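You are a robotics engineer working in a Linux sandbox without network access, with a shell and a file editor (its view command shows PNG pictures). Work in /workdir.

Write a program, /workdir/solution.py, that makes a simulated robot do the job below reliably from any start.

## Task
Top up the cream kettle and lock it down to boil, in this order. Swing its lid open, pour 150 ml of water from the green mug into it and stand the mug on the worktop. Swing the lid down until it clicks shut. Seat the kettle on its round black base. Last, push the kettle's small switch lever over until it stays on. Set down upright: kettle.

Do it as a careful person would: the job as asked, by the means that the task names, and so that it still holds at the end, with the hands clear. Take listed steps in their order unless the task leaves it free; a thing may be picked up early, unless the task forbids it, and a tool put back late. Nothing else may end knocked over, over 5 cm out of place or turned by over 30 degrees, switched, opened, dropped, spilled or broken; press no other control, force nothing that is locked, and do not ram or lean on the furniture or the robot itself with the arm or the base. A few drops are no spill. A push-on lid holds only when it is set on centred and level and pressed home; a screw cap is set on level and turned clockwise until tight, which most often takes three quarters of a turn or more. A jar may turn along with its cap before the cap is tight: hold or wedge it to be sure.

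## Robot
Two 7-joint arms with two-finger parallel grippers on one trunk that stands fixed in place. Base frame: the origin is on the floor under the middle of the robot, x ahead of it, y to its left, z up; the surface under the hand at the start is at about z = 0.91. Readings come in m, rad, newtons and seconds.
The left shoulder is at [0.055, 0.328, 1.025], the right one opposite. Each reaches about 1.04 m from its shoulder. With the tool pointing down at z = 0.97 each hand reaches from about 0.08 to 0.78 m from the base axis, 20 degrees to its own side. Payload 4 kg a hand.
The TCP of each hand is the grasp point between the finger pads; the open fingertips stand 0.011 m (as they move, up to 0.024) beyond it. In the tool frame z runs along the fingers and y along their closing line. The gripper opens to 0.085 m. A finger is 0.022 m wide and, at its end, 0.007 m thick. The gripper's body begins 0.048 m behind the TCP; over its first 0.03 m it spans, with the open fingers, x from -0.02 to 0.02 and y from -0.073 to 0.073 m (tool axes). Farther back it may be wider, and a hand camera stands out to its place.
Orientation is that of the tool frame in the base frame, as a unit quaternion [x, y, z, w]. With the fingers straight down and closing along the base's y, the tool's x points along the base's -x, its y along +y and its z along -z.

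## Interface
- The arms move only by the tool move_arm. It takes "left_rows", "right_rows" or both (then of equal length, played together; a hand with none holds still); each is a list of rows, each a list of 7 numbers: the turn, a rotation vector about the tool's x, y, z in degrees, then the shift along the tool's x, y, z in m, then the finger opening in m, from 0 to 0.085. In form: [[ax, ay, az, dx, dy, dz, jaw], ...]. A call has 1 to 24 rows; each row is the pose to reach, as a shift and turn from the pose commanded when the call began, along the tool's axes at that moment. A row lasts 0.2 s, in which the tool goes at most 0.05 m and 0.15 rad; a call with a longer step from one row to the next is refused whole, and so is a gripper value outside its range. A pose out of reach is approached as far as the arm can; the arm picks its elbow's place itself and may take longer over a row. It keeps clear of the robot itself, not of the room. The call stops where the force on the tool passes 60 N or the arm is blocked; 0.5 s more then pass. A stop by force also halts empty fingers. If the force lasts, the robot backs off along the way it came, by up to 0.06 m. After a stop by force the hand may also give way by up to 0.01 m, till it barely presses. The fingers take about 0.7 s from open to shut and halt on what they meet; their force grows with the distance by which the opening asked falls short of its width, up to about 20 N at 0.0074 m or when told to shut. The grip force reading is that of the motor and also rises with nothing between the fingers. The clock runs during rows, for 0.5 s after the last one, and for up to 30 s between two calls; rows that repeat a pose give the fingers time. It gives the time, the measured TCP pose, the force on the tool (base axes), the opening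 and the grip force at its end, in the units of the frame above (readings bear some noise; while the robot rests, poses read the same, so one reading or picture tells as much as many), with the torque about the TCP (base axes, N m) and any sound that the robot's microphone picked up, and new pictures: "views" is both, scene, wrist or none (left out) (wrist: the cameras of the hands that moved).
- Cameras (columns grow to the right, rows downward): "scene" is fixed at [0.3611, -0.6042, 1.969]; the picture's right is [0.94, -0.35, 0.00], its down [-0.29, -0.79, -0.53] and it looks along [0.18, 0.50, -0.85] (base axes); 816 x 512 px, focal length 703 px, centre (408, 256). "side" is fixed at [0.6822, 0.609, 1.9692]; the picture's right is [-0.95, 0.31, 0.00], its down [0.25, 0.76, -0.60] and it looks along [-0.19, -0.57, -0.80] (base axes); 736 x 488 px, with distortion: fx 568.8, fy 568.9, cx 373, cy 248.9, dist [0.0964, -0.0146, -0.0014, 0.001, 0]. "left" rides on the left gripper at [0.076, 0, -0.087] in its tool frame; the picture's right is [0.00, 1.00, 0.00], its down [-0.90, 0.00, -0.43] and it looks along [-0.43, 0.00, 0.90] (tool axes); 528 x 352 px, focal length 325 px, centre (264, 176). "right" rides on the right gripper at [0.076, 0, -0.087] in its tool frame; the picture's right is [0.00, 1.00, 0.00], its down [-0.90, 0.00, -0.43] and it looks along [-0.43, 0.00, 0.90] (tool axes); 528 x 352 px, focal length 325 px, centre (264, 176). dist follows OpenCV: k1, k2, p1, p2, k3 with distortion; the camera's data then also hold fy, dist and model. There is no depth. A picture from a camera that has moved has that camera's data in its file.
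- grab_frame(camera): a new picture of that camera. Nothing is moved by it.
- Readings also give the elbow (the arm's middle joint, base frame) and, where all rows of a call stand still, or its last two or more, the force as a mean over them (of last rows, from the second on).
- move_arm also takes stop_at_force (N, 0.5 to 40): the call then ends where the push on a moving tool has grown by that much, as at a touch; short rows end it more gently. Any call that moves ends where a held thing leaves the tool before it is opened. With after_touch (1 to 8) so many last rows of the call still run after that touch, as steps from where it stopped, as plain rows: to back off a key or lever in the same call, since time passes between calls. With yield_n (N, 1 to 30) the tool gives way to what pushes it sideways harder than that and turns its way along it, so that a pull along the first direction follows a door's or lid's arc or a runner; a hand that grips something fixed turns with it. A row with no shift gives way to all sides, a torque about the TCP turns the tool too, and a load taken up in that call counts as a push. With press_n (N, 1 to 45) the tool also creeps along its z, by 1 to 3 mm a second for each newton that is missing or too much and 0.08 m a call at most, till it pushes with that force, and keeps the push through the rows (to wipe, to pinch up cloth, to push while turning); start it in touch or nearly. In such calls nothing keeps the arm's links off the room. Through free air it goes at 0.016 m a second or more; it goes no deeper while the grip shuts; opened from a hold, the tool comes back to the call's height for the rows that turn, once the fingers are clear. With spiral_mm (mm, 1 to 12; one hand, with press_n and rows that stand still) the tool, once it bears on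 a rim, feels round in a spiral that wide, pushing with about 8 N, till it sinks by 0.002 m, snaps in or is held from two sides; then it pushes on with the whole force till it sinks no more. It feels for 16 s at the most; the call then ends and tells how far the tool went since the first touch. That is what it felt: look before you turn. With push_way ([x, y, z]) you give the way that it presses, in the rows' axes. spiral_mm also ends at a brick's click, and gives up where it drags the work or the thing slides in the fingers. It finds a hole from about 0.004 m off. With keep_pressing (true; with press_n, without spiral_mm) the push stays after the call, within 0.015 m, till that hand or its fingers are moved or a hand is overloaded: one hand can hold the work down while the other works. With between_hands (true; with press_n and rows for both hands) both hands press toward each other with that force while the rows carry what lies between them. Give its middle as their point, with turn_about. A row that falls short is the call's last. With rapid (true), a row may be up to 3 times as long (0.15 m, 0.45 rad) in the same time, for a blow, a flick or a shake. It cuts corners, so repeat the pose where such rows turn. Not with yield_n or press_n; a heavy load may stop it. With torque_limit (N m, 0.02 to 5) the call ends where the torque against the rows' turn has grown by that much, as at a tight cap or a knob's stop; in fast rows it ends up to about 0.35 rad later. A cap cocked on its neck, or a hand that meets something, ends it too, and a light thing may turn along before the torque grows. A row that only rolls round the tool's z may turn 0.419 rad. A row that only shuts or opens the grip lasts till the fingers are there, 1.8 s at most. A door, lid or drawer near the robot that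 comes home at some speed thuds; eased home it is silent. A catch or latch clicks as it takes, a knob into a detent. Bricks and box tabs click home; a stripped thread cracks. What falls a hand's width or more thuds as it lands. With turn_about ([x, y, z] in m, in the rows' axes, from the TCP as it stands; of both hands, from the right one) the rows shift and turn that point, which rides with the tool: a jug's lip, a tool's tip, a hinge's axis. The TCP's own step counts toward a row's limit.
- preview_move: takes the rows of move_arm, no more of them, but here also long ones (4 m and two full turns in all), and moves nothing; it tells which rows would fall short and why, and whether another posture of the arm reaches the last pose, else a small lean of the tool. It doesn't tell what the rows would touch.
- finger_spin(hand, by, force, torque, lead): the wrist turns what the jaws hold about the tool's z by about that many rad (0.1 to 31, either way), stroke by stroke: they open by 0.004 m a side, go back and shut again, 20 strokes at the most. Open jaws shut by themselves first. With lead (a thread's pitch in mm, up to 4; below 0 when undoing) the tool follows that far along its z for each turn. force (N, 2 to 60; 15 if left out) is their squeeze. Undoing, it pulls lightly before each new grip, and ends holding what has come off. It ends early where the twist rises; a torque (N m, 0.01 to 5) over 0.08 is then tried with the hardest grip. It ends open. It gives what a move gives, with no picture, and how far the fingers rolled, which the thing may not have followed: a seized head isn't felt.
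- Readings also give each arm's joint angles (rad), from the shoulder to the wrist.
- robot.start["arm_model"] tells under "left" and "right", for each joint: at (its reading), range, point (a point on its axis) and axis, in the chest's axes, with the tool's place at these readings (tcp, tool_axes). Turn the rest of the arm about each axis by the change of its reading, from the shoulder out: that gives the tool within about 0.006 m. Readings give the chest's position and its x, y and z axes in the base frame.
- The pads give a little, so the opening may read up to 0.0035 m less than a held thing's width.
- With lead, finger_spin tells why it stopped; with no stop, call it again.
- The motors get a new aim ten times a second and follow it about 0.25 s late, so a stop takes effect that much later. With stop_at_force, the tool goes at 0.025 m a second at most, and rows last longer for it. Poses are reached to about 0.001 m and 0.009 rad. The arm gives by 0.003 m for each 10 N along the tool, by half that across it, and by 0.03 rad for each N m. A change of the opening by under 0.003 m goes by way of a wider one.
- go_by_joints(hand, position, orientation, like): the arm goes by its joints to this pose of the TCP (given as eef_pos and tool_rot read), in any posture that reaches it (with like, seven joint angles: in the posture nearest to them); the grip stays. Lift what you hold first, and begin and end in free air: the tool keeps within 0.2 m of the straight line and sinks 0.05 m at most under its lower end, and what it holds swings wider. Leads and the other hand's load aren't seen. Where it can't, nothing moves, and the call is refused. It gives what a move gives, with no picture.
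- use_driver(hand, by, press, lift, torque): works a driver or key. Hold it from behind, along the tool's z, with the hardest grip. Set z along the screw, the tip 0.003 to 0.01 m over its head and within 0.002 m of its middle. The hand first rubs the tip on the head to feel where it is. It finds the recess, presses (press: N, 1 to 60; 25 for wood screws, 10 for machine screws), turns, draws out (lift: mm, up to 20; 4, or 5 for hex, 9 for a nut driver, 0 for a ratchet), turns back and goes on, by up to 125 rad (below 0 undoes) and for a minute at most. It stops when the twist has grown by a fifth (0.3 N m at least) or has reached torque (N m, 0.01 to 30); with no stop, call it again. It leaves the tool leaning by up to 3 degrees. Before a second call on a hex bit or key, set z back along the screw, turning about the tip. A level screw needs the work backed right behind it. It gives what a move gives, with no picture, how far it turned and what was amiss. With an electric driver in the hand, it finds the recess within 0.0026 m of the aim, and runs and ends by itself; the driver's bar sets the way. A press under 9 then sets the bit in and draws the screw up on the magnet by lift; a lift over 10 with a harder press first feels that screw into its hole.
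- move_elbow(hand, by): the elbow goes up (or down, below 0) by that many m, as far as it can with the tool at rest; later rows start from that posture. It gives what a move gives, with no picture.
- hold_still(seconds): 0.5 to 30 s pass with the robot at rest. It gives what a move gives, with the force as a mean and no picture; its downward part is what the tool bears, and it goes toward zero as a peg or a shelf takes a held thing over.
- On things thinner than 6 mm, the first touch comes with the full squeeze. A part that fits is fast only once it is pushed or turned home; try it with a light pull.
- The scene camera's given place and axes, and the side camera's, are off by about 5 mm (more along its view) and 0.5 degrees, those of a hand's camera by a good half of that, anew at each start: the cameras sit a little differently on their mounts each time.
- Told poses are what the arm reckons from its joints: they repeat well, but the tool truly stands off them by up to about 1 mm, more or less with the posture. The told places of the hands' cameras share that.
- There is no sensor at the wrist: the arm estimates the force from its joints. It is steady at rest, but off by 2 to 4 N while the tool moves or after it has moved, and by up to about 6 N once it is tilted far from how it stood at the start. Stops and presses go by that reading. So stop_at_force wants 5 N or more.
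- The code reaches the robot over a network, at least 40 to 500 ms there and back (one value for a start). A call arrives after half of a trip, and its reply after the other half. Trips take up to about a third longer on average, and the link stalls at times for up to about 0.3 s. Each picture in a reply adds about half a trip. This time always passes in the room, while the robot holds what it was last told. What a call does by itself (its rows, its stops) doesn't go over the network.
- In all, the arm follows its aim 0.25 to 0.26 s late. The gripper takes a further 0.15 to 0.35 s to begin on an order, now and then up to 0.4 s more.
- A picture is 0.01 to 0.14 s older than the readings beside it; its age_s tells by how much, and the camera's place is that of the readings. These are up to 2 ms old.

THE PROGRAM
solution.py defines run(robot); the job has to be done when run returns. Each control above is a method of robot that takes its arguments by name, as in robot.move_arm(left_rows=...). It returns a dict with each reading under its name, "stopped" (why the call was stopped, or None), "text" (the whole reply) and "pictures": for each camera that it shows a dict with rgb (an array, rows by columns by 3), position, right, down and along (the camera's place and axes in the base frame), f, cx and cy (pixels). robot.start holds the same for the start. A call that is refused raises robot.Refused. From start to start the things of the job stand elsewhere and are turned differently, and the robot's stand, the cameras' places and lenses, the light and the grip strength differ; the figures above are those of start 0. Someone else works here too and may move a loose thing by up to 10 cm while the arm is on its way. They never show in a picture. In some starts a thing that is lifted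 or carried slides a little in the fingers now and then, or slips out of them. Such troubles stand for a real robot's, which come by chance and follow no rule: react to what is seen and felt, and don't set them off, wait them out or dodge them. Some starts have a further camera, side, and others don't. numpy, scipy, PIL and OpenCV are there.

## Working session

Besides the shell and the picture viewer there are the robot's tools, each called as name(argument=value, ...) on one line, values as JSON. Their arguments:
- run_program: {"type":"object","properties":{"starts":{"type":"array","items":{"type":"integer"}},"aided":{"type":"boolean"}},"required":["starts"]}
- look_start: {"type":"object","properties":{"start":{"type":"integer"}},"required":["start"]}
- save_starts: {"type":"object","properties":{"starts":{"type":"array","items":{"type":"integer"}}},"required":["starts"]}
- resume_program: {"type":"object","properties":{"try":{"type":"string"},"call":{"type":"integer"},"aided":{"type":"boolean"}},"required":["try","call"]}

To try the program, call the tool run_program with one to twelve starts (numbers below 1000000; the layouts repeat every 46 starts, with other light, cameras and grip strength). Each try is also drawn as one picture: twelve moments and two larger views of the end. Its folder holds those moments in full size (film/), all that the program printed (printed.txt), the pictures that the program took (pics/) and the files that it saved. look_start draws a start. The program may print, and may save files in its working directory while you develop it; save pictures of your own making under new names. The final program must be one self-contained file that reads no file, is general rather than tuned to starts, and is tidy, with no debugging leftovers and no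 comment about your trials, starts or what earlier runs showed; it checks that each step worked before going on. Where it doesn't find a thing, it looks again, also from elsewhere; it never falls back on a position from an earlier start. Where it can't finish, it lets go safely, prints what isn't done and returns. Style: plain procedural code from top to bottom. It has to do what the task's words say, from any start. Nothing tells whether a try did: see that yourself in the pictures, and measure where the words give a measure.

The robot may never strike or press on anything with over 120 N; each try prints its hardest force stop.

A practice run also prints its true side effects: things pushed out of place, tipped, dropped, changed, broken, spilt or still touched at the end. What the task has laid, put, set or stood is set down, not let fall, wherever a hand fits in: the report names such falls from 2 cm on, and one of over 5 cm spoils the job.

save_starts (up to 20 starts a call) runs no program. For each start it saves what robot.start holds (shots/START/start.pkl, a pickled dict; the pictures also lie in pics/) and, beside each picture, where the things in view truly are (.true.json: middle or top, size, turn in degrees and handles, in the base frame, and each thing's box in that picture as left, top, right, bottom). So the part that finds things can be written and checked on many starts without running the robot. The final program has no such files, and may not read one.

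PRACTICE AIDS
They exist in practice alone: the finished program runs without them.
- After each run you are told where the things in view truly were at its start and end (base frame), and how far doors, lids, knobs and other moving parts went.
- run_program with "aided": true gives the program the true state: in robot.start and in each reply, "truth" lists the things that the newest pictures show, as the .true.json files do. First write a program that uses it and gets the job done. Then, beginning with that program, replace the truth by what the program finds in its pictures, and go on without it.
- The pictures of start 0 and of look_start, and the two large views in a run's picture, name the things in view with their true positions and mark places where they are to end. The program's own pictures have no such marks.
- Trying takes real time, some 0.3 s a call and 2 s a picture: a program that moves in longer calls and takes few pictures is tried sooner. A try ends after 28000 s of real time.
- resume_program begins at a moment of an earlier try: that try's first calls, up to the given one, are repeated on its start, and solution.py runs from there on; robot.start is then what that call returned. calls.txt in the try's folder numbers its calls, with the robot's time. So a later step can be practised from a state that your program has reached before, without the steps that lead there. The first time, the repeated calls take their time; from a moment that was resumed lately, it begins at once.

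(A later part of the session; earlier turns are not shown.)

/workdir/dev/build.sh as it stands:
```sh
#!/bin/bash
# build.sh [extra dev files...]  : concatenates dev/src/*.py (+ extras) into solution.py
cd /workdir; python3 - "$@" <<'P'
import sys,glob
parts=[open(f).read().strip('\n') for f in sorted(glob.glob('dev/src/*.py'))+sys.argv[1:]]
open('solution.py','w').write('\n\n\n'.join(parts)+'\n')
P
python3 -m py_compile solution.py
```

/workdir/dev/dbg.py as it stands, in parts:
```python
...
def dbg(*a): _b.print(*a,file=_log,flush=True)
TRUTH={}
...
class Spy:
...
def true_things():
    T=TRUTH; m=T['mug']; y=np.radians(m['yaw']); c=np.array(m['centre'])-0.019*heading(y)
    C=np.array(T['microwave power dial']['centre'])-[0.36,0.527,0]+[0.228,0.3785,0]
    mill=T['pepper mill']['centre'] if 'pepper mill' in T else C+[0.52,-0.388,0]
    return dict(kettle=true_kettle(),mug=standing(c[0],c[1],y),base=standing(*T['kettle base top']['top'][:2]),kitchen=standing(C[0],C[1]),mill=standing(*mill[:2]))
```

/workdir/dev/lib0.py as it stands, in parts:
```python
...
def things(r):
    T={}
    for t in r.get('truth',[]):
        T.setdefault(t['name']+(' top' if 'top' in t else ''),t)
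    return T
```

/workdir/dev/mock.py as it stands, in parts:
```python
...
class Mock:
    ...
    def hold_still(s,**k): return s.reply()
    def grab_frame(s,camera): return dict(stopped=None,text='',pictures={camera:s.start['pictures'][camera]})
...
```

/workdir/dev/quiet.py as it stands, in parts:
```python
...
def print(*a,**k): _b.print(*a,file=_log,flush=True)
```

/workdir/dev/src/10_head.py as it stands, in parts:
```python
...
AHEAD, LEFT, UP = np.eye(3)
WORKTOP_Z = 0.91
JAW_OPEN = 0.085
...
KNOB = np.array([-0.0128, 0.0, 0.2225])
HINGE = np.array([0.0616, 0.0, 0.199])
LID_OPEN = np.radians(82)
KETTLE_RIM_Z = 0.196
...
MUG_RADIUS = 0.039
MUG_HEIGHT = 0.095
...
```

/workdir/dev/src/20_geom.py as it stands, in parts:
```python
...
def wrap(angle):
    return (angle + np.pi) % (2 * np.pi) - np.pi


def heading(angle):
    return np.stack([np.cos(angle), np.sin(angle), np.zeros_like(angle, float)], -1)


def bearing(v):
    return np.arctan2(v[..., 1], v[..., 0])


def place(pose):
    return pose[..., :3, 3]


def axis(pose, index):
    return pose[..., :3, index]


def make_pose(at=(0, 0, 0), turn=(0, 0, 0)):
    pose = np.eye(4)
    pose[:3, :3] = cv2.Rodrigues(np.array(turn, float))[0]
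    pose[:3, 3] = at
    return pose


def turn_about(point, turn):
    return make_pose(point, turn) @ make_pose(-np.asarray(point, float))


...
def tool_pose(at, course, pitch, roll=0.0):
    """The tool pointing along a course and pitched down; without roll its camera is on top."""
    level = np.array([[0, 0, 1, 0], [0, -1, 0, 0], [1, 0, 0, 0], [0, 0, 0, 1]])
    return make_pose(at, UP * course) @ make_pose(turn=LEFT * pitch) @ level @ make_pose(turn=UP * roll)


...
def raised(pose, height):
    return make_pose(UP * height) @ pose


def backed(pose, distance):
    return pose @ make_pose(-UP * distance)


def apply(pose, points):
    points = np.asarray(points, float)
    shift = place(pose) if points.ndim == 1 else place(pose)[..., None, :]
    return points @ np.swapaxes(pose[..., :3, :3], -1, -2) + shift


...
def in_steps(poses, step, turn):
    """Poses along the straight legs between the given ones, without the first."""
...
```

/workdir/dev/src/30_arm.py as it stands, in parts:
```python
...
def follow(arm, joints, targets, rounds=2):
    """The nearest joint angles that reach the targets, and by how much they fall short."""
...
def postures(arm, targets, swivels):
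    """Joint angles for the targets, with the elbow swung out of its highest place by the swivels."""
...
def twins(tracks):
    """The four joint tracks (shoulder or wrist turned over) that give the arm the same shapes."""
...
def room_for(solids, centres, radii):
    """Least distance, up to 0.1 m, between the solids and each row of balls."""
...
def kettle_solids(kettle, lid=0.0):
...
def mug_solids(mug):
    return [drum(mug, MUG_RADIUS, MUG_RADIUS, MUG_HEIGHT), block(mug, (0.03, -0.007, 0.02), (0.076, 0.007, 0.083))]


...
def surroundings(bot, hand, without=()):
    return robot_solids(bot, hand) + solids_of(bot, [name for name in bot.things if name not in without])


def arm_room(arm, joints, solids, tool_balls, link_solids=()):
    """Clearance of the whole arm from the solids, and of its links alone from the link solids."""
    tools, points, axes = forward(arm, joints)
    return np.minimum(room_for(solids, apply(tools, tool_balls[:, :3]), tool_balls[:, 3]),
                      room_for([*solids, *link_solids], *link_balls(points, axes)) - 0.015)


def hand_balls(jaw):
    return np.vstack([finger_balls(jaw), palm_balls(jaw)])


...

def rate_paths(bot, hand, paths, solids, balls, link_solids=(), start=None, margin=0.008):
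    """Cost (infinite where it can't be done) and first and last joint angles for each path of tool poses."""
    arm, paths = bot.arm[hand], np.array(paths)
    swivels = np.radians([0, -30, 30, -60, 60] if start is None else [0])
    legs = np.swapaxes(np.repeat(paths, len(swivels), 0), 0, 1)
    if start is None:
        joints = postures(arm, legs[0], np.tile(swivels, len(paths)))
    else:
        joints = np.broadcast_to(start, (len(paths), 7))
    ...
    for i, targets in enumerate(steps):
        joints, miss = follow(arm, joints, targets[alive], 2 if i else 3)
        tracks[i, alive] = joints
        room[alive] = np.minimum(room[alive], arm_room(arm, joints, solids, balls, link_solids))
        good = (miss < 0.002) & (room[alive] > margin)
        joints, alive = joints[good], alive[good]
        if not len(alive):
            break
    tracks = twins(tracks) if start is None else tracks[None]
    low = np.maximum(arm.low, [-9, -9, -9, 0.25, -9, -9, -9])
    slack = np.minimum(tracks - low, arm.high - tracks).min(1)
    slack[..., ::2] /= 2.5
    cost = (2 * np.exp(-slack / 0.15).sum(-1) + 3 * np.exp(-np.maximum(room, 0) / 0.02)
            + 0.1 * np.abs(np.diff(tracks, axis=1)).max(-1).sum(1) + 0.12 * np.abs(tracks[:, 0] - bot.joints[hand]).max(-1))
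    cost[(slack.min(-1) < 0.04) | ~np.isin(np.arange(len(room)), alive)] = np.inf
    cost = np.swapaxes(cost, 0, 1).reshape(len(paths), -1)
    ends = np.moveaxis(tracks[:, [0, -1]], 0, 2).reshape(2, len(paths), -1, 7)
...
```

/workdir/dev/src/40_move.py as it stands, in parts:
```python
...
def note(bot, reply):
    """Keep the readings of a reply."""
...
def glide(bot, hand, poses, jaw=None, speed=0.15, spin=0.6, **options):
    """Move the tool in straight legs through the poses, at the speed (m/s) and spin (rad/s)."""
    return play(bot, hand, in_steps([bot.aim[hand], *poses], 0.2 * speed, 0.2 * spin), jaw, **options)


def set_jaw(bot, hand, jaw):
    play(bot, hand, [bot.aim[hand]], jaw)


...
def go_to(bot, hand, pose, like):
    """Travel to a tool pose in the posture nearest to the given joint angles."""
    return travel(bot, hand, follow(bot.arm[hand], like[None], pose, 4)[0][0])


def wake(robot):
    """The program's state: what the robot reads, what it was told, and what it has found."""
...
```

```bash
cd /workdir; python3 - <<'E'
s=open('dev/src/30_arm.py').read()
a=s.index('def rate_paths'); b=s.index('    tracks = twins(tracks)')
s=s[:a]+'''def rate_paths(bot, hand, paths, solids, balls, link_solids=(), start=None, loads=None):
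    """Cost (infinite where it can't be done) and first and last joint angles for each path of tool poses.

    loads holds, for each path, the balls (tool frame) of a thing carried in the hand.
    """
    arm, paths = bot.arm[hand], np.array(paths)
    if not len(paths):
        return np.zeros(0), np.zeros((0, 7)), np.zeros((0, 7))
    swivels = np.radians([0, -30, 30, -60, 60] if start is None else [0])
    legs = np.swapaxes(np.repeat(paths, len(swivels), 0), 0, 1)
    if start is None:
        joints = postures(arm, legs[0], np.tile(swivels, len(paths)))
    else:
        joints = np.broadcast_to(start, (len(paths), 7))
    steps = [legs[0], *in_steps(legs, 0.05, 0.25)]
    tracks = np.zeros((len(steps), len(joints), 7))
    room = np.full(len(joints), 0.1)
    alive = np.arange(len(joints))
    above_worktop = [solid for solid in solids if place(solid[1])[2] > WORKTOP_Z - 0.1]
    for i, targets in enumerate(steps):
        joints, miss = follow(arm, joints, targets[alive], 2 if i else 3)
        tracks[i, alive] = joints
        room[alive] = np.minimum(room[alive], arm_room(arm, joints, solids, balls, link_solids))
        if loads is not None:
            load = np.array(loads)[alive // len(swivels)]
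            centres = apply(targets[alive], load[..., :3])
            room[alive] = np.minimum(room[alive], room_for(above_worktop, centres, load[0, :, 3]))
        good = (miss < 0.002) & (room[alive] > 0.008)
        joints, alive = joints[good], alive[good]
        if not len(alive):
            break
'''+s[b:]
open('dev/src/30_arm.py','w').write(s)
E
cat > dev/src/60_plan.py <<'E'
# ---------------------------------------------------------------- ways to do each step
# A grip is a tool pose in the frame of the thing that is gripped.

def degrees_range(first, last, step):
    return np.radians(np.arange(first, last + 1, step))


def palm_room(poses, solids, balls):
    return room_for(solids, apply(np.array(poses), balls[:, :3]), balls[:, 3])


def mug_grip(course, pitch):
    return tool_pose([0, 0, MUG_HEIGHT - 0.021], course, pitch)


def mug_balls(grip):
    ring = 0.026 * heading(degrees_range(0, 300, 60)) + 0.014 * UP
    centres = np.vstack([ring, [[0, 0, 0.04], [0, 0, 0.075], [0.055, 0, 0.04], [0.055, 0, 0.065]]])
    return np.column_stack([apply(np.linalg.inv(grip), centres), [0.016] * 6 + [0.042, 0.043, 0.022, 0.022]])


def pouring_pose(kettle, direction, lip_bearing, tilt):
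    """The mug over the kettle's mouth, tipped in a direction over the lip that lies at a bearing from its handle."""
    height = np.interp(tilt, np.radians([0, 25, 45, 60, 75]), [0.118, 0.108, 0.080, 0.058, 0.048])
    lip = apply(kettle, [-0.008, 0, KETTLE_RIM_Z + height]) - 0.014 * heading(direction)
    return (make_pose(lip, UP * direction) @ make_pose(turn=LEFT * tilt)
            @ make_pose([-MUG_RADIUS, 0, -MUG_HEIGHT], -UP * lip_bearing))


def pick_path(mug, grip):
    return [backed(mug @ grip, 0.085), mug @ grip, raised(mug @ grip, 0.2)]


def plan_pour(bot, hand):
    """The best way for this hand to take the mug and tip it into the open kettle."""
    mug, kettle = bot.things["mug"], bot.things["kettle"]
    solids = surroundings(bot, hand, ["mug", "kettle"]) + kettle_solids(kettle, LID_OPEN)
    balls = hand_balls(JAW_OPEN)
    tilts = np.radians([0, 25, 45, 60, 80])
    options = []
    for pitch in np.radians([20, 35, 50, 65]):
        courses = [course for course in degrees_range(-180, 165, 15)
                   if palm_room(in_steps(pick_path(mug, mug_grip(course, pitch))[:2], 0.02, 1),
                                mug_solids(mug)[1:], balls).min() > 0.005]
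        pours = list(itertools.product(degrees_range(0, 340, 20), degrees_range(-100, 100, 20)))
        picks = [pick_path(mug, mug_grip(course, pitch)) for course in courses]
        tips = [[pouring_pose(kettle, direction, side, tilt) @ mug_grip(0, pitch) for tilt in tilts[::-1]]
                for direction, side in pours]
        pick_costs, tip_costs = (rate_paths(bot, hand, paths, solids, balls)[0] for paths in (picks, tips))
        for course, pick_cost in zip(courses, pick_costs):
            for (direction, side), tip_cost in zip(pours, tip_costs):
                swing = abs(wrap(direction - side - course - bearing(axis(mug, 0))))
                if np.isfinite(pick_cost + tip_cost) and abs(wrap(course + side)) > np.radians(55):
                    options.append((pick_cost + tip_cost + 0.3 * swing, course, pitch, direction, course + side))
    plans = [SimpleNamespace(hand=hand, grip=mug_grip(course, pitch), direction=direction, lip=lip)
             for _, course, pitch, direction, lip in sorted(options)[:60]]
    paths = [pick_path(mug, plan.grip) + [pouring_pose(kettle, plan.direction, plan.lip, tilt) @ plan.grip for tilt in tilts]
             for plan in plans]
    return best_of(plans, rate_paths(bot, hand, paths, solids, balls, loads=[mug_balls(plan.grip) for plan in plans]))


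def best_of(plans, ratings):
    for plan, cost, first, last in zip(plans, *ratings):
        plan.cost, plan.joints, plan.last_joints = cost + getattr(plan, "cost", 0), first, last
    return cheapest(plans)


def cheapest(plans):
    return min(plans, key=lambda plan: plan.cost, default=SimpleNamespace(cost=np.inf))
E
cat > dev/e5.py <<'E'
def G_(*a,**k): assert glide(*a,**k),'glide'
def run(robot):
    bot=wake(Spy(robot)); bot.things=true_things(); robot=bot.robot
    K=bot.things['kettle']; M=bot.things['mug']
    t=_time.time(); plan=plan_pour(bot,'left'); print(round(plan.cost,1),round(_time.time()-t,1),end=' '); assert plan.cost<9,'pour'
    dbg(plan)
    h='right'
    path=[backed(K@tool_pose(apply(turn_about(HINGE,LEFT*a),KNOB),np.pi,np.radians(65)-0.45*a),0.015) for a in degrees_range(0,84,7)]
    path=[backed(path[0],0.05)]+path+[backed(path[-1],0.04)]
    c,q,_=rate_paths(bot,h,[path],surroundings(bot,h,['kettle']),hand_balls(0.05)); assert c[0]<9,'lid'
    home=bot.joints[h]; set_jaw(bot,h,0.045); assert go_to(bot,h,path[0],q[0]),'route'
    G_(bot,h,path[1:2],speed=0.06); set_jaw(bot,h,0); G_(bot,h,path[2:-1]); set_jaw(bot,h,0.045); G_(bot,h,path[-1:]); bot.lid=LID_OPEN
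    P=tool_pose([0.35,-0.5,1.2],0,1.2); c,q,_=rate_paths(bot,h,[[P]],surroundings(bot,h),hand_balls(0.05)); assert go_to(bot,h,P,q[0]),'park'
    h='left'; path=pick_path(M,plan.grip)
    assert go_to(bot,h,path[0],plan.joints),'route2'; robot.grab_frame(camera=h)
    G_(bot,h,path[1:2],speed=0.06,views='wrist'); set_jaw(bot,h,0); robot.grab_frame(camera=h); dbg(TRUTH['mug'])
    PP=lambda a: pouring_pose(K,plan.direction,plan.lip,np.radians(a))@plan.grip
    G_(bot,h,[path[2],PP(0)],speed=0.08,spin=0.4,views='both'); dbg(TRUTH['mug'])
    for top in(35,50,60,66,71,76,82):
        G_(bot,h,[PP(a) for a in np.linspace(0,top,24)],views='both'); dbg(top,TRUTH['mug'])
        for i in range(2): note(bot,robot.hold_still(seconds=2))
        G_(bot,h,[PP(a) for a in np.linspace(top,0,16)]); note(bot,robot.hold_still(seconds=2)); robot.grab_frame(camera=h)
    G_(bot,h,[path[2],raised(path[1],0.01)],speed=0.08,spin=0.4); G_(bot,h,[path[1]],speed=0.02); set_jaw(bot,h,0.085); G_(bot,h,path[:1],views='wrist')
E
dev/build.sh dev/dbg.py dev/e5.py; python3 dev/mock.py $(seq 0 35)
```

```text
inf 0.6 0 no pour; inf 0.5 1 no pour; inf 0.5 2 no pour; 2.3 0.7 3 ok; inf 0.5 4 no pour; 2.9 0.7 5 ok; inf 0.6 6 no pour; inf 0.6 7 no pour; inf 0.6 8 no pour; inf 0.6 9 no pour; inf 0.7 10 no pour; inf 0.6 11 no pour; 2.3 0.8 12 ok; 4.2 0.7 13 ok; inf 0.7 14 no pour; inf 0.6 15 no pour; inf 0.6 16 no pour; inf 0.6 17 no pour; inf 0.6 18 no pour; inf 0.6 19 no pour; inf 0.6 20 no pour; inf 0.6 21 no pour; inf 0.6 22 no pour; inf 0.6 23 no pour; inf 0.6 24 no pour; inf 0.7 25 no pour; inf 0.6 26 no pour; inf 0.6 27 no pour; inf 0.6 28 no pour; 3.3 0.7 29 no lid; inf 0.6 30 no pour; inf 0.5 31 no pour; inf 0.5 32 no pour; 2.9 0.7 33 no lid; inf 0.6 34 no pour; inf 0.6 35 no pour; 
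```

```bash
cd /workdir; ls; ls dev dev/src runs; wc -l dev/src/*.py dev/*.py
```

```text
__pycache__
dev
pics
runs
shots
solution.py
start0
view
dev:
build.sh
cam.py
dbg.py
e1.py
e2.py
e3.py
e4.py
e5.py
kin0.py
lg.sh
lib0.py
mock.py
mont.py
quiet.py
src
summ.py

dev/src:
10_head.py
20_geom.py
30_arm.py
40_move.py
60_plan.py

runs:
003_start0
004_start0
005_start0
006_start0
007_start0
008_start20
009_start8
   35 dev/src/10_head.py
   93 dev/src/20_geom.py
  294 dev/src/30_arm.py
   81 dev/src/40_move.py
   69 dev/src/60_plan.py
   36 dev/cam.py
   41 dev/dbg.py
   30 dev/e1.py
   32 dev/e2.py
   31 dev/e3.py
   22 dev/e4.py
   23 dev/e5.py
   58 dev/kin0.py
   66 dev/lib0.py
   38 dev/mock.py
   13 dev/mont.py
    3 dev/quiet.py
   20 dev/summ.py
  985 total
```

```bash
cd /workdir; cat dev/src/10_head.py dev/src/20_geom.py dev/src/30_arm.py
```

```text
"""Top up the kettle from the green mug, shut it, seat it on its base and switch it on."""

import itertools
from types import SimpleNamespace

import cv2
import numpy as np
from scipy import ndimage
from scipy.spatial.transform import Rotation

HANDS = ("left", "right")
AHEAD, LEFT, UP = np.eye(3)
WORKTOP_Z = 0.91
JAW_OPEN = 0.085
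CAMERA_AT = np.array([0.076, 0.0, -0.087])
CAMERA_ALONG = np.array([-0.4306, 0.0, 0.9025])

# Kettle frame: origin under the middle of the body, x toward the handle, z up.
KNOB = np.array([-0.0128, 0.0, 0.2225])
HINGE = np.array([0.0616, 0.0, 0.199])
LID_OPEN = np.radians(82)
KETTLE_RIM_Z = 0.196
LEVER_BEARING = np.radians(-60)

# Mug frame: origin under the middle of the body, x toward the handle, z up.
MUG_RADIUS = 0.039
MUG_HEIGHT = 0.095

BASE_RADIUS = 0.0895
BASE_RIM_Z = 0.023
BASE_SEAT_Z = 0.017


class GiveUp(Exception):
    """A step cannot be finished."""
# ---------------------------------------------------------------- geometry
# A pose is a 4 x 4 matrix; the helpers also take stacks of them.

def unit(v):
    v = np.asarray(v, float)
    return v / np.maximum(np.linalg.norm(v, axis=-1, keepdims=True), 1e-12)


def wrap(angle):
    return (angle + np.pi) % (2 * np.pi) - np.pi


def heading(angle):
    return np.stack([np.cos(angle), np.sin(angle), np.zeros_like(angle, float)], -1)


def bearing(v):
    return np.arctan2(v[..., 1], v[..., 0])


def place(pose):
    return pose[..., :3, 3]


def axis(pose, index):
    return pose[..., :3, index]


def make_pose(at=(0, 0, 0), turn=(0, 0, 0)):
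    pose = np.eye(4)
    pose[:3, :3] = cv2.Rodrigues(np.array(turn, float))[0]
    pose[:3, 3] = at
    return pose


def turn_about(point, turn):
    return make_pose(point, turn) @ make_pose(-np.asarray(point, float))


def pose_along(at, z, x):
    """The pose at a point whose z axis is given and whose x axis is as near to x as can be."""
    z = unit(z)
    x = unit(x - z * np.dot(x, z))
    pose = np.eye(4)
    pose[:3] = np.column_stack([x, np.cross(z, x), z, at])
    return pose


def tool_pose(at, course, pitch, roll=0.0):
    """The tool pointing along a course and pitched down; without roll its camera is on top."""
    level = np.array([[0, 0, 1, 0], [0, -1, 0, 0], [1, 0, 0, 0], [0, 0, 0, 1]])
    return make_pose(at, UP * course) @ make_pose(turn=LEFT * pitch) @ level @ make_pose(turn=UP * roll)


def standing(x, y, yaw=0.0, height=0.0):
    return make_pose([x, y, WORKTOP_Z + height], UP * yaw)


def raised(pose, height):
    return make_pose(UP * height) @ pose


def backed(pose, distance):
    return pose @ make_pose(-UP * distance)


def apply(pose, points):
    points = np.asarray(points, float)
    shift = place(pose) if points.ndim == 1 else place(pose)[..., None, :]
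    return points @ np.swapaxes(pose[..., :3, :3], -1, -2) + shift


def turn_between(a, b):
    """Rotation vector, in base axes, from pose a to pose b."""
    return Rotation.from_matrix(b[..., :3, :3] @ np.swapaxes(a[..., :3, :3], -1, -2)).as_rotvec()


def gap_between(a, b):
    return np.linalg.norm(place(b) - place(a), axis=-1), np.linalg.norm(turn_between(a, b), axis=-1)


def in_steps(poses, step, turn):
    """Poses along the straight legs between the given ones, without the first."""
    out = []
    for a, b in zip(poses[:-1], poses[1:]):
        distance, angle = gap_between(a, b)
        count = max(1, int(np.ceil(max(np.max(distance) / step, np.max(angle) / turn))))
        whole_turn = turn_between(a, b)
        for share in np.arange(1, count + 1) / count:
            pose = a + (b - a) * share
            pose[..., :3, :3] = Rotation.from_rotvec(whole_turn * share).as_matrix() @ a[..., :3, :3]
            out.append(pose)
    return out
# ---------------------------------------------------------------- arm kinematics

def read_arm(start, hand):
    model = start["arm_model"][hand]
    chest = np.eye(4)
    chest[:3] = np.column_stack([*start["chest axes"], start["chest position"]])
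    points = apply(chest, model["point"] + [model["tcp"]])
    axes = unit(np.array(model["axis"]) @ chest[:3, :3].T)
    tool = chest @ pose_along(model["tcp"], model["tool_axes"][2], model["tool_axes"][0])
    low, high = np.array(model["range"]).T
    return SimpleNamespace(at=np.array(model["at"]), low=low, high=high, foot=points[0], axes=axes,
                           links=np.diff(points, axis=0), tool=tool[:3, :3],
                           shoulder=np.array([*points[0, :2], points[1, 2]]),
                           skews=np.array([np.cross(np.eye(3), a) for a in axes]))


def forward(arm, joints):
    """Tool poses, joint points and joint axes for rows of joint angles."""
    angles = np.atleast_2d(joints) - arm.at
    count = len(angles)
    sines, cosines = np.sin(angles)[..., None, None], np.cos(angles)[..., None, None]
    turns = np.eye(3) + sines * arm.skews + (1 - cosines) * (arm.skews @ arm.skews)
    points, axes = np.empty((2, count, 7, 3))
    rotation, point = np.eye(3), arm.foot
    for i in range(7):
        points[:, i], axes[:, i] = point, rotation @ arm.axes[i]
        rotation = rotation @ turns[:, i]
        point = point + rotation @ arm.links[i]
    tools = np.tile(np.eye(4), (count, 1, 1))
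    tools[:, :3, :3], tools[:, :3, 3] = rotation @ arm.tool, point
    return tools, points, axes


def follow(arm, joints, targets, rounds=2):
    """The nearest joint angles that reach the targets, and by how much they fall short."""
    bending = [1, 3, 5]
    for done in range(rounds + 1):
        tools, points, axes = forward(arm, joints)
        twist = np.cross(tools[:, :3, :3], targets[..., :3, :3], axis=-2).sum(-1) / 2
        miss = np.concatenate([place(targets) - place(tools), 0.3 * twist], 1)
        if done == rounds:
            return joints, np.linalg.norm(miss, axis=1)
        rates = np.concatenate([np.cross(axes, place(tools)[:, None] - points), 0.3 * axes], 2)
        change = (rates @ np.linalg.solve(np.swapaxes(rates, 1, 2) @ rates + 1e-4 * np.eye(6), miss[..., None]))[..., 0]
        joints = joints + change / np.maximum(1, np.abs(change).max(1, keepdims=True) / 0.4)
        joints[:, bending] = np.clip(joints[:, bending], arm.low[bending], arm.high[bending])


def postures(arm, targets, swivels):
    """Joint angles for the targets, with the elbow swung out of its highest place by the swivels."""
    (tool,), (points,), (axes,) = forward(arm, np.zeros(7))
    upper, fore, palm = np.linalg.norm(np.diff([points[1], points[3], points[5], place(tool)], axis=0), axis=1)
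    rest = pose_along(UP, UP, np.cross(axes[3], UP))[:3, :3]
    signs = np.sign(axes @ (UP + axes[3]))
    span = place(targets) - palm * axis(targets, 2) - arm.shoulder
    length = np.clip(np.linalg.norm(span, axis=1), upper - fore + 0.01, upper + fore - 0.002)
    along = unit(span)
    across = unit(np.cross(UP, along))
    hinge = across * np.cos(swivels)[:, None] + np.cross(along, across) * np.sin(swivels)[:, None]
    rise = np.arccos((upper ** 2 + length ** 2 - fore ** 2) / (2 * upper * length))
    bend = np.arccos((length ** 2 - upper ** 2 - fore ** 2) / (2 * upper * fore))
    bone = Rotation.from_rotvec(-hinge * rise[:, None]).apply(along)
    upper_arm = np.stack([np.cross(hinge, bone), hinge, bone], -1)
    forearm = upper_arm @ Rotation.from_rotvec(LEFT * bend[:, None]).as_matrix()
    wrist = np.swapaxes(forearm, 1, 2) @ targets[:, :3, :3] @ tool[:3, :3].T @ rest
    return signs * np.column_stack([*ball_joint(rest.T @ upper_arm), bend, *ball_joint(wrist)])


def ball_joint(m):
    """The angles about z, y and z that make up the rotations."""
    return np.arctan2(m[:, 1, 2], m[:, 0, 2]), np.arccos(m[:, 2, 2].clip(-1, 1)), np.arctan2(m[:, 2, 1], -m[:, 2, 0])


def twins(tracks):
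    """The four joint tracks (shoulder or wrist turned over) that give the arm the same shapes."""
    out = []
    for shoulder, wrist in itertools.product((0, 1), repeat=2):
        twin = tracks * [1, 1 - 2 * shoulder, 1, 1, 1, 1 - 2 * wrist, 1]
        twin = twin + np.pi * np.array([shoulder, 0, shoulder, 0, wrist, 0, wrist])
        out.append(twin + wrap(twin[0]) - twin[0])
    return np.array(out)


# ---------------------------------------------------------------- clearance
# The arms and their loads are sets of balls (x, y, z, radius); the room is a list of solids.

def block(pose, low, high):
    low, high = np.array(low), np.array(high)
    return "block", pose @ make_pose((low + high) / 2), (high - low) / 2


def drum(pose, foot_radius, top_radius, height):
    return "drum", pose, (foot_radius, top_radius, height)


def rod(a, b, radius):
    return "rod", make_pose(a), (np.subtract(b, a), radius)


def distance_to(solid, points):
    kind, pose, size = solid
    local = (points - place(pose)) @ pose[:3, :3]
    if kind == "rod":
        span, radius = size
        share = np.clip(local @ span / (span @ span), 0, 1)
        return np.linalg.norm(local - share[..., None] * span, axis=-1) - radius
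    if kind == "block":
        outside = np.moveaxis(np.abs(local) - size, -1, 0)
    else:
        foot_radius, top_radius, height = size
        radius = np.interp(local[..., 2], [0, height], [foot_radius, top_radius])
        outside = np.array([np.hypot(local[..., 0], local[..., 1]) - radius,
                            np.abs(local[..., 2] - height / 2) - height / 2])
    return np.sqrt((np.maximum(outside, 0) ** 2).sum(0)) + np.minimum(outside.max(0), 0)


def room_for(solids, centres, radii):
    """Least distance, up to 0.1 m, between the solids and each row of balls."""
    least = np.full(len(centres), 0.1)
    low, high = centres.min(0), centres.max(0)
    reach = np.linalg.norm(high - low, axis=1) / 2 + radii + 0.1
    for solid in solids:
        near = distance_to(solid, (low + high) / 2) < reach
        if near.any():
            least = np.minimum(least, (distance_to(solid, centres[:, near]) - radii[near]).min(1))
    return least


def fingertip(jaw):
    """How far the fingertips stand beyond the TCP."""
    return 0.024 - 0.013 * (jaw / JAW_OPEN) ** 2.5


def finger_balls(jaw):
    tip, half = fingertip(jaw), jaw / 2
    one = np.array([[0, half + 0.004, tip - 0.008, 0.011], [0, half + 0.008, tip - 0.028, 0.013],
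                    [0, half + 0.016, tip - 0.050, 0.017]])
    return np.vstack([one, one * [1, -1, 1, 1]])


def palm_balls(jaw):
    paired = np.array([[0, 0.040 + 0.18 * jaw, -0.066, 0.020], [0, 0.018, -0.070, 0.024], [0.056, 0.026, -0.150, 0.027]])
    single = [[0.083, 0, -0.100, 0.023], [0.053, 0, -0.115, 0.015], [-0.038, 0, -0.102, 0.028]]
    trunk = [[0, 0, -depth, 0.042] for depth in (0.115, 0.15, 0.19, 0.23, 0.27)]
    return np.vstack([paired, paired * [1, -1, 1, 1], single, trunk])


def link_balls(points, axes):
    shoulder, elbow, wrist = points[:, 1], points[:, 3], points[:, 5]
    centres = [shoulder + (elbow - shoulder) * share for share in (0.55, 0.7, 0.85)]
    centres += [elbow + side * 0.03 * axes[:, 3] for side in (-1, 1)]
    centres += [elbow + (wrist - elbow) * share for share in (0.2, 0.4, 0.6, 0.8)]
    centres += [wrist + side * 0.028 * axes[:, 5] for side in (-1, 1)]
    return np.stack(centres, 1), np.array([0.058] * 5 + [0.052] * 4 + [0.043] * 2)


def kitchen_solids(corner):
    """Worktop, wall, microwave, tap and plug, from the worktop's front left corner."""
    return [block(corner, (0, -2, -1), (0.7, 0.8, 0)), block(corner, (0.62, -2, -1), (1.2, 2, 2)),
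            block(corner, (0.09, 0.08, -0.1), (0.62, 0.7, 0.215)), block(corner, (0.33, -1.14, 0), (0.62, -1.01, 0.37)),
            block(corner, (0.575, -0.345, 0.12), (0.62, -0.255, 0.22))]


def kettle_solids(kettle, lid=0.0):
    top = kettle @ turn_about(HINGE, LEFT * lid)
    handle = apply(kettle, [[0.06, 0, 0.179], [0.103, 0, 0.179], [0.121, 0, 0.158], [0.127, 0, 0.055], [0.07, 0, 0.035]])
    return [drum(kettle, 0.079, 0.063, KETTLE_RIM_Z), rod(*apply(kettle, [[-0.045, 0, 0.17], [-0.068, 0, 0.186]]), 0.014),
            block(kettle @ make_pose(turn=UP * LEVER_BEARING), (0.07, -0.014, 0.016), (0.127, 0.014, 0.028)),
            drum(top @ make_pose([0.003, 0, KETTLE_RIM_Z]), 0.06, 0.04, 0.014),
            rod(*apply(top, [KNOB - 0.012 * UP, KNOB - 0.004 * UP]), 0.012),
            *[rod(a, b, 0.012) for a, b in zip(handle[:-1], handle[1:])]]


def mug_solids(mug):
    return [drum(mug, MUG_RADIUS, MUG_RADIUS, MUG_HEIGHT), block(mug, (0.03, -0.007, 0.02), (0.076, 0.007, 0.083))]


def robot_solids(bot, hand):
    """The parts of the robot that this hand's arm has to keep away from."""
    other = other_hand(hand)
    (tool,), (points,), _ = forward(bot.arm[other], bot.joints[other])
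    solids = [rod(arm.shoulder - 0.4 * UP, arm.shoulder - 0.01 * UP, 0.065) for arm in bot.arm.values()]
    solids += [rod((-0.08, 0, 0.7), (-0.08, 0, 1.5), 0.04), rod((-0.03, -0.04, 1.54), (-0.03, 0.04, 1.54), 0.1),
               block(np.eye(4), (-0.2, -0.45, 0), (0.16, 0.45, 0.75)),
               rod(points[1], points[3], 0.07), rod(points[3], points[5], 0.065),
               rod(points[5], apply(tool, [0, 0, -0.03]), 0.055),
               block(tool, (-0.056, -0.075, -0.17), (0.1, 0.075, -0.04))]
    return solids


def other_hand(hand):
    return HANDS[hand == "left"]


def solids_of(bot, names):
    makers = {"kitchen": kitchen_solids, "mug": mug_solids, "kettle": lambda pose: kettle_solids(pose, bot.lid),
              "base": lambda pose: [drum(pose, BASE_RADIUS, BASE_RADIUS, BASE_RIM_Z)],
              "mill": lambda pose: [drum(pose, 0.032, 0.026, 0.182)]}
    return [solid for name in names if name in bot.things for solid in makers[name](bot.things[name])]


def surroundings(bot, hand, without=()):
    return robot_solids(bot, hand) + solids_of(bot, [name for name in bot.things if name not in without])


def arm_room(arm, joints, solids, tool_balls, link_solids=()):
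    """Clearance of the whole arm from the solids, and of its links alone from the link solids."""
    tools, points, axes = forward(arm, joints)
    return np.minimum(room_for(solids, apply(tools, tool_balls[:, :3]), tool_balls[:, 3]),
                      room_for([*solids, *link_solids], *link_balls(points, axes)) - 0.015)


def hand_balls(jaw):
    return np.vstack([finger_balls(jaw), palm_balls(jaw)])


# ---------------------------------------------------------------- planning

def rate_paths(bot, hand, paths, solids, balls, link_solids=(), start=None, loads=None):
    """Cost (infinite where it can't be done) and first and last joint angles for each path of tool poses.

    loads holds, for each path, the balls (tool frame) of a thing carried in the hand.
    """
    arm, paths = bot.arm[hand], np.array(paths)
    if not len(paths):
        return np.zeros(0), np.zeros((0, 7)), np.zeros((0, 7))
    swivels = np.radians([0, -30, 30, -60, 60] if start is None else [0])
    legs = np.swapaxes(np.repeat(paths, len(swivels), 0), 0, 1)
    if start is None:
        joints = postures(arm, legs[0], np.tile(swivels, len(paths)))
    else:
        joints = np.broadcast_to(start, (len(paths), 7))
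    steps = [legs[0], *in_steps(legs, 0.05, 0.25)]
    tracks = np.zeros((len(steps), len(joints), 7))
    room = np.full(len(joints), 0.1)
    alive = np.arange(len(joints))
    above_worktop = [solid for solid in solids if place(solid[1])[2] > WORKTOP_Z - 0.1]
    for i, targets in enumerate(steps):
        joints, miss = follow(arm, joints, targets[alive], 2 if i else 3)
        tracks[i, alive] = joints
        room[alive] = np.minimum(room[alive], arm_room(arm, joints, solids, balls, link_solids))
        if loads is not None:
            load = np.array(loads)[alive // len(swivels)]
            centres = apply(targets[alive], load[..., :3])
            room[alive] = np.minimum(room[alive], room_for(above_worktop, centres, load[0, :, 3]))
        good = (miss < 0.002) & (room[alive] > 0.008)
        joints, alive = joints[good], alive[good]
        if not len(alive):
            break
    tracks = twins(tracks) if start is None else tracks[None]
    low = np.maximum(arm.low, [-9, -9, -9, 0.25, -9, -9, -9])
    slack = np.minimum(tracks - low, arm.high - tracks).min(1)
    slack[..., ::2] /= 2.5
    cost = (2 * np.exp(-slack / 0.15).sum(-1) + 3 * np.exp(-np.maximum(room, 0) / 0.02)
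            + 0.1 * np.abs(np.diff(tracks, axis=1)).max(-1).sum(1) + 0.12 * np.abs(tracks[:, 0] - bot.joints[hand]).max(-1))
    cost[(slack.min(-1) < 0.04) | ~np.isin(np.arange(len(room)), alive)] = np.inf
    cost = np.swapaxes(cost, 0, 1).reshape(len(paths), -1)
    ends = np.moveaxis(tracks[:, [0, -1]], 0, 2).reshape(2, len(paths), -1, 7)
    best = np.arange(len(paths)), cost.argmin(1)
    return cost[best], ends[0][best], ends[1][best]


def joint_route(arm, start, goal, solids, balls):
    """Joint angles to pass through so that the arm keeps clear of the solids, or None."""
    ends = arm_room(arm, np.array([start, goal]), solids, balls)

    def clear(a, b):
        line = np.linspace(a, b, int(np.abs(b - a).max() / 0.04) + 2)
        away = np.abs(line[:, None] - [start, goal]).max(-1)
        return (arm_room(arm, line, solids, balls) > np.minimum(0.04, (ends - 0.004 + 0.06 * away).min(1))).all()

    if clear(start, goal):
        return [goal]
    random = np.random.default_rng(0)
    trees = [[[start]], [[goal]]]
    for attempt in range(700):
        aim = start + (goal - start) * random.random(7) + random.normal(size=7) * min(0.2 + attempt / 100, 1.2)
        aim = np.clip(aim, arm.low + 0.2, arm.high - 0.2)
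        if arm_room(arm, aim, solids, balls)[0] < 0.05:
            continue
        links = []
        for tree in trees:
            nearest = sorted(tree, key=lambda way: np.linalg.norm(way[-1] - aim) + 0.3 * len(way))[:3]
            way = next((way for way in nearest if clear(way[-1], aim)), None)
            if way:
                tree.append(way + [aim])
                links.append(way)
        if len(links) == 2:
            way, route = links[0] + [aim] + links[1][::-1], []
            while len(way) > 1:
                way = way[next((i for i in range(len(way) - 1, 1, -1) if clear(way[0], way[i])), 1):]
                route.append(way[0])
            return route
    return None
```

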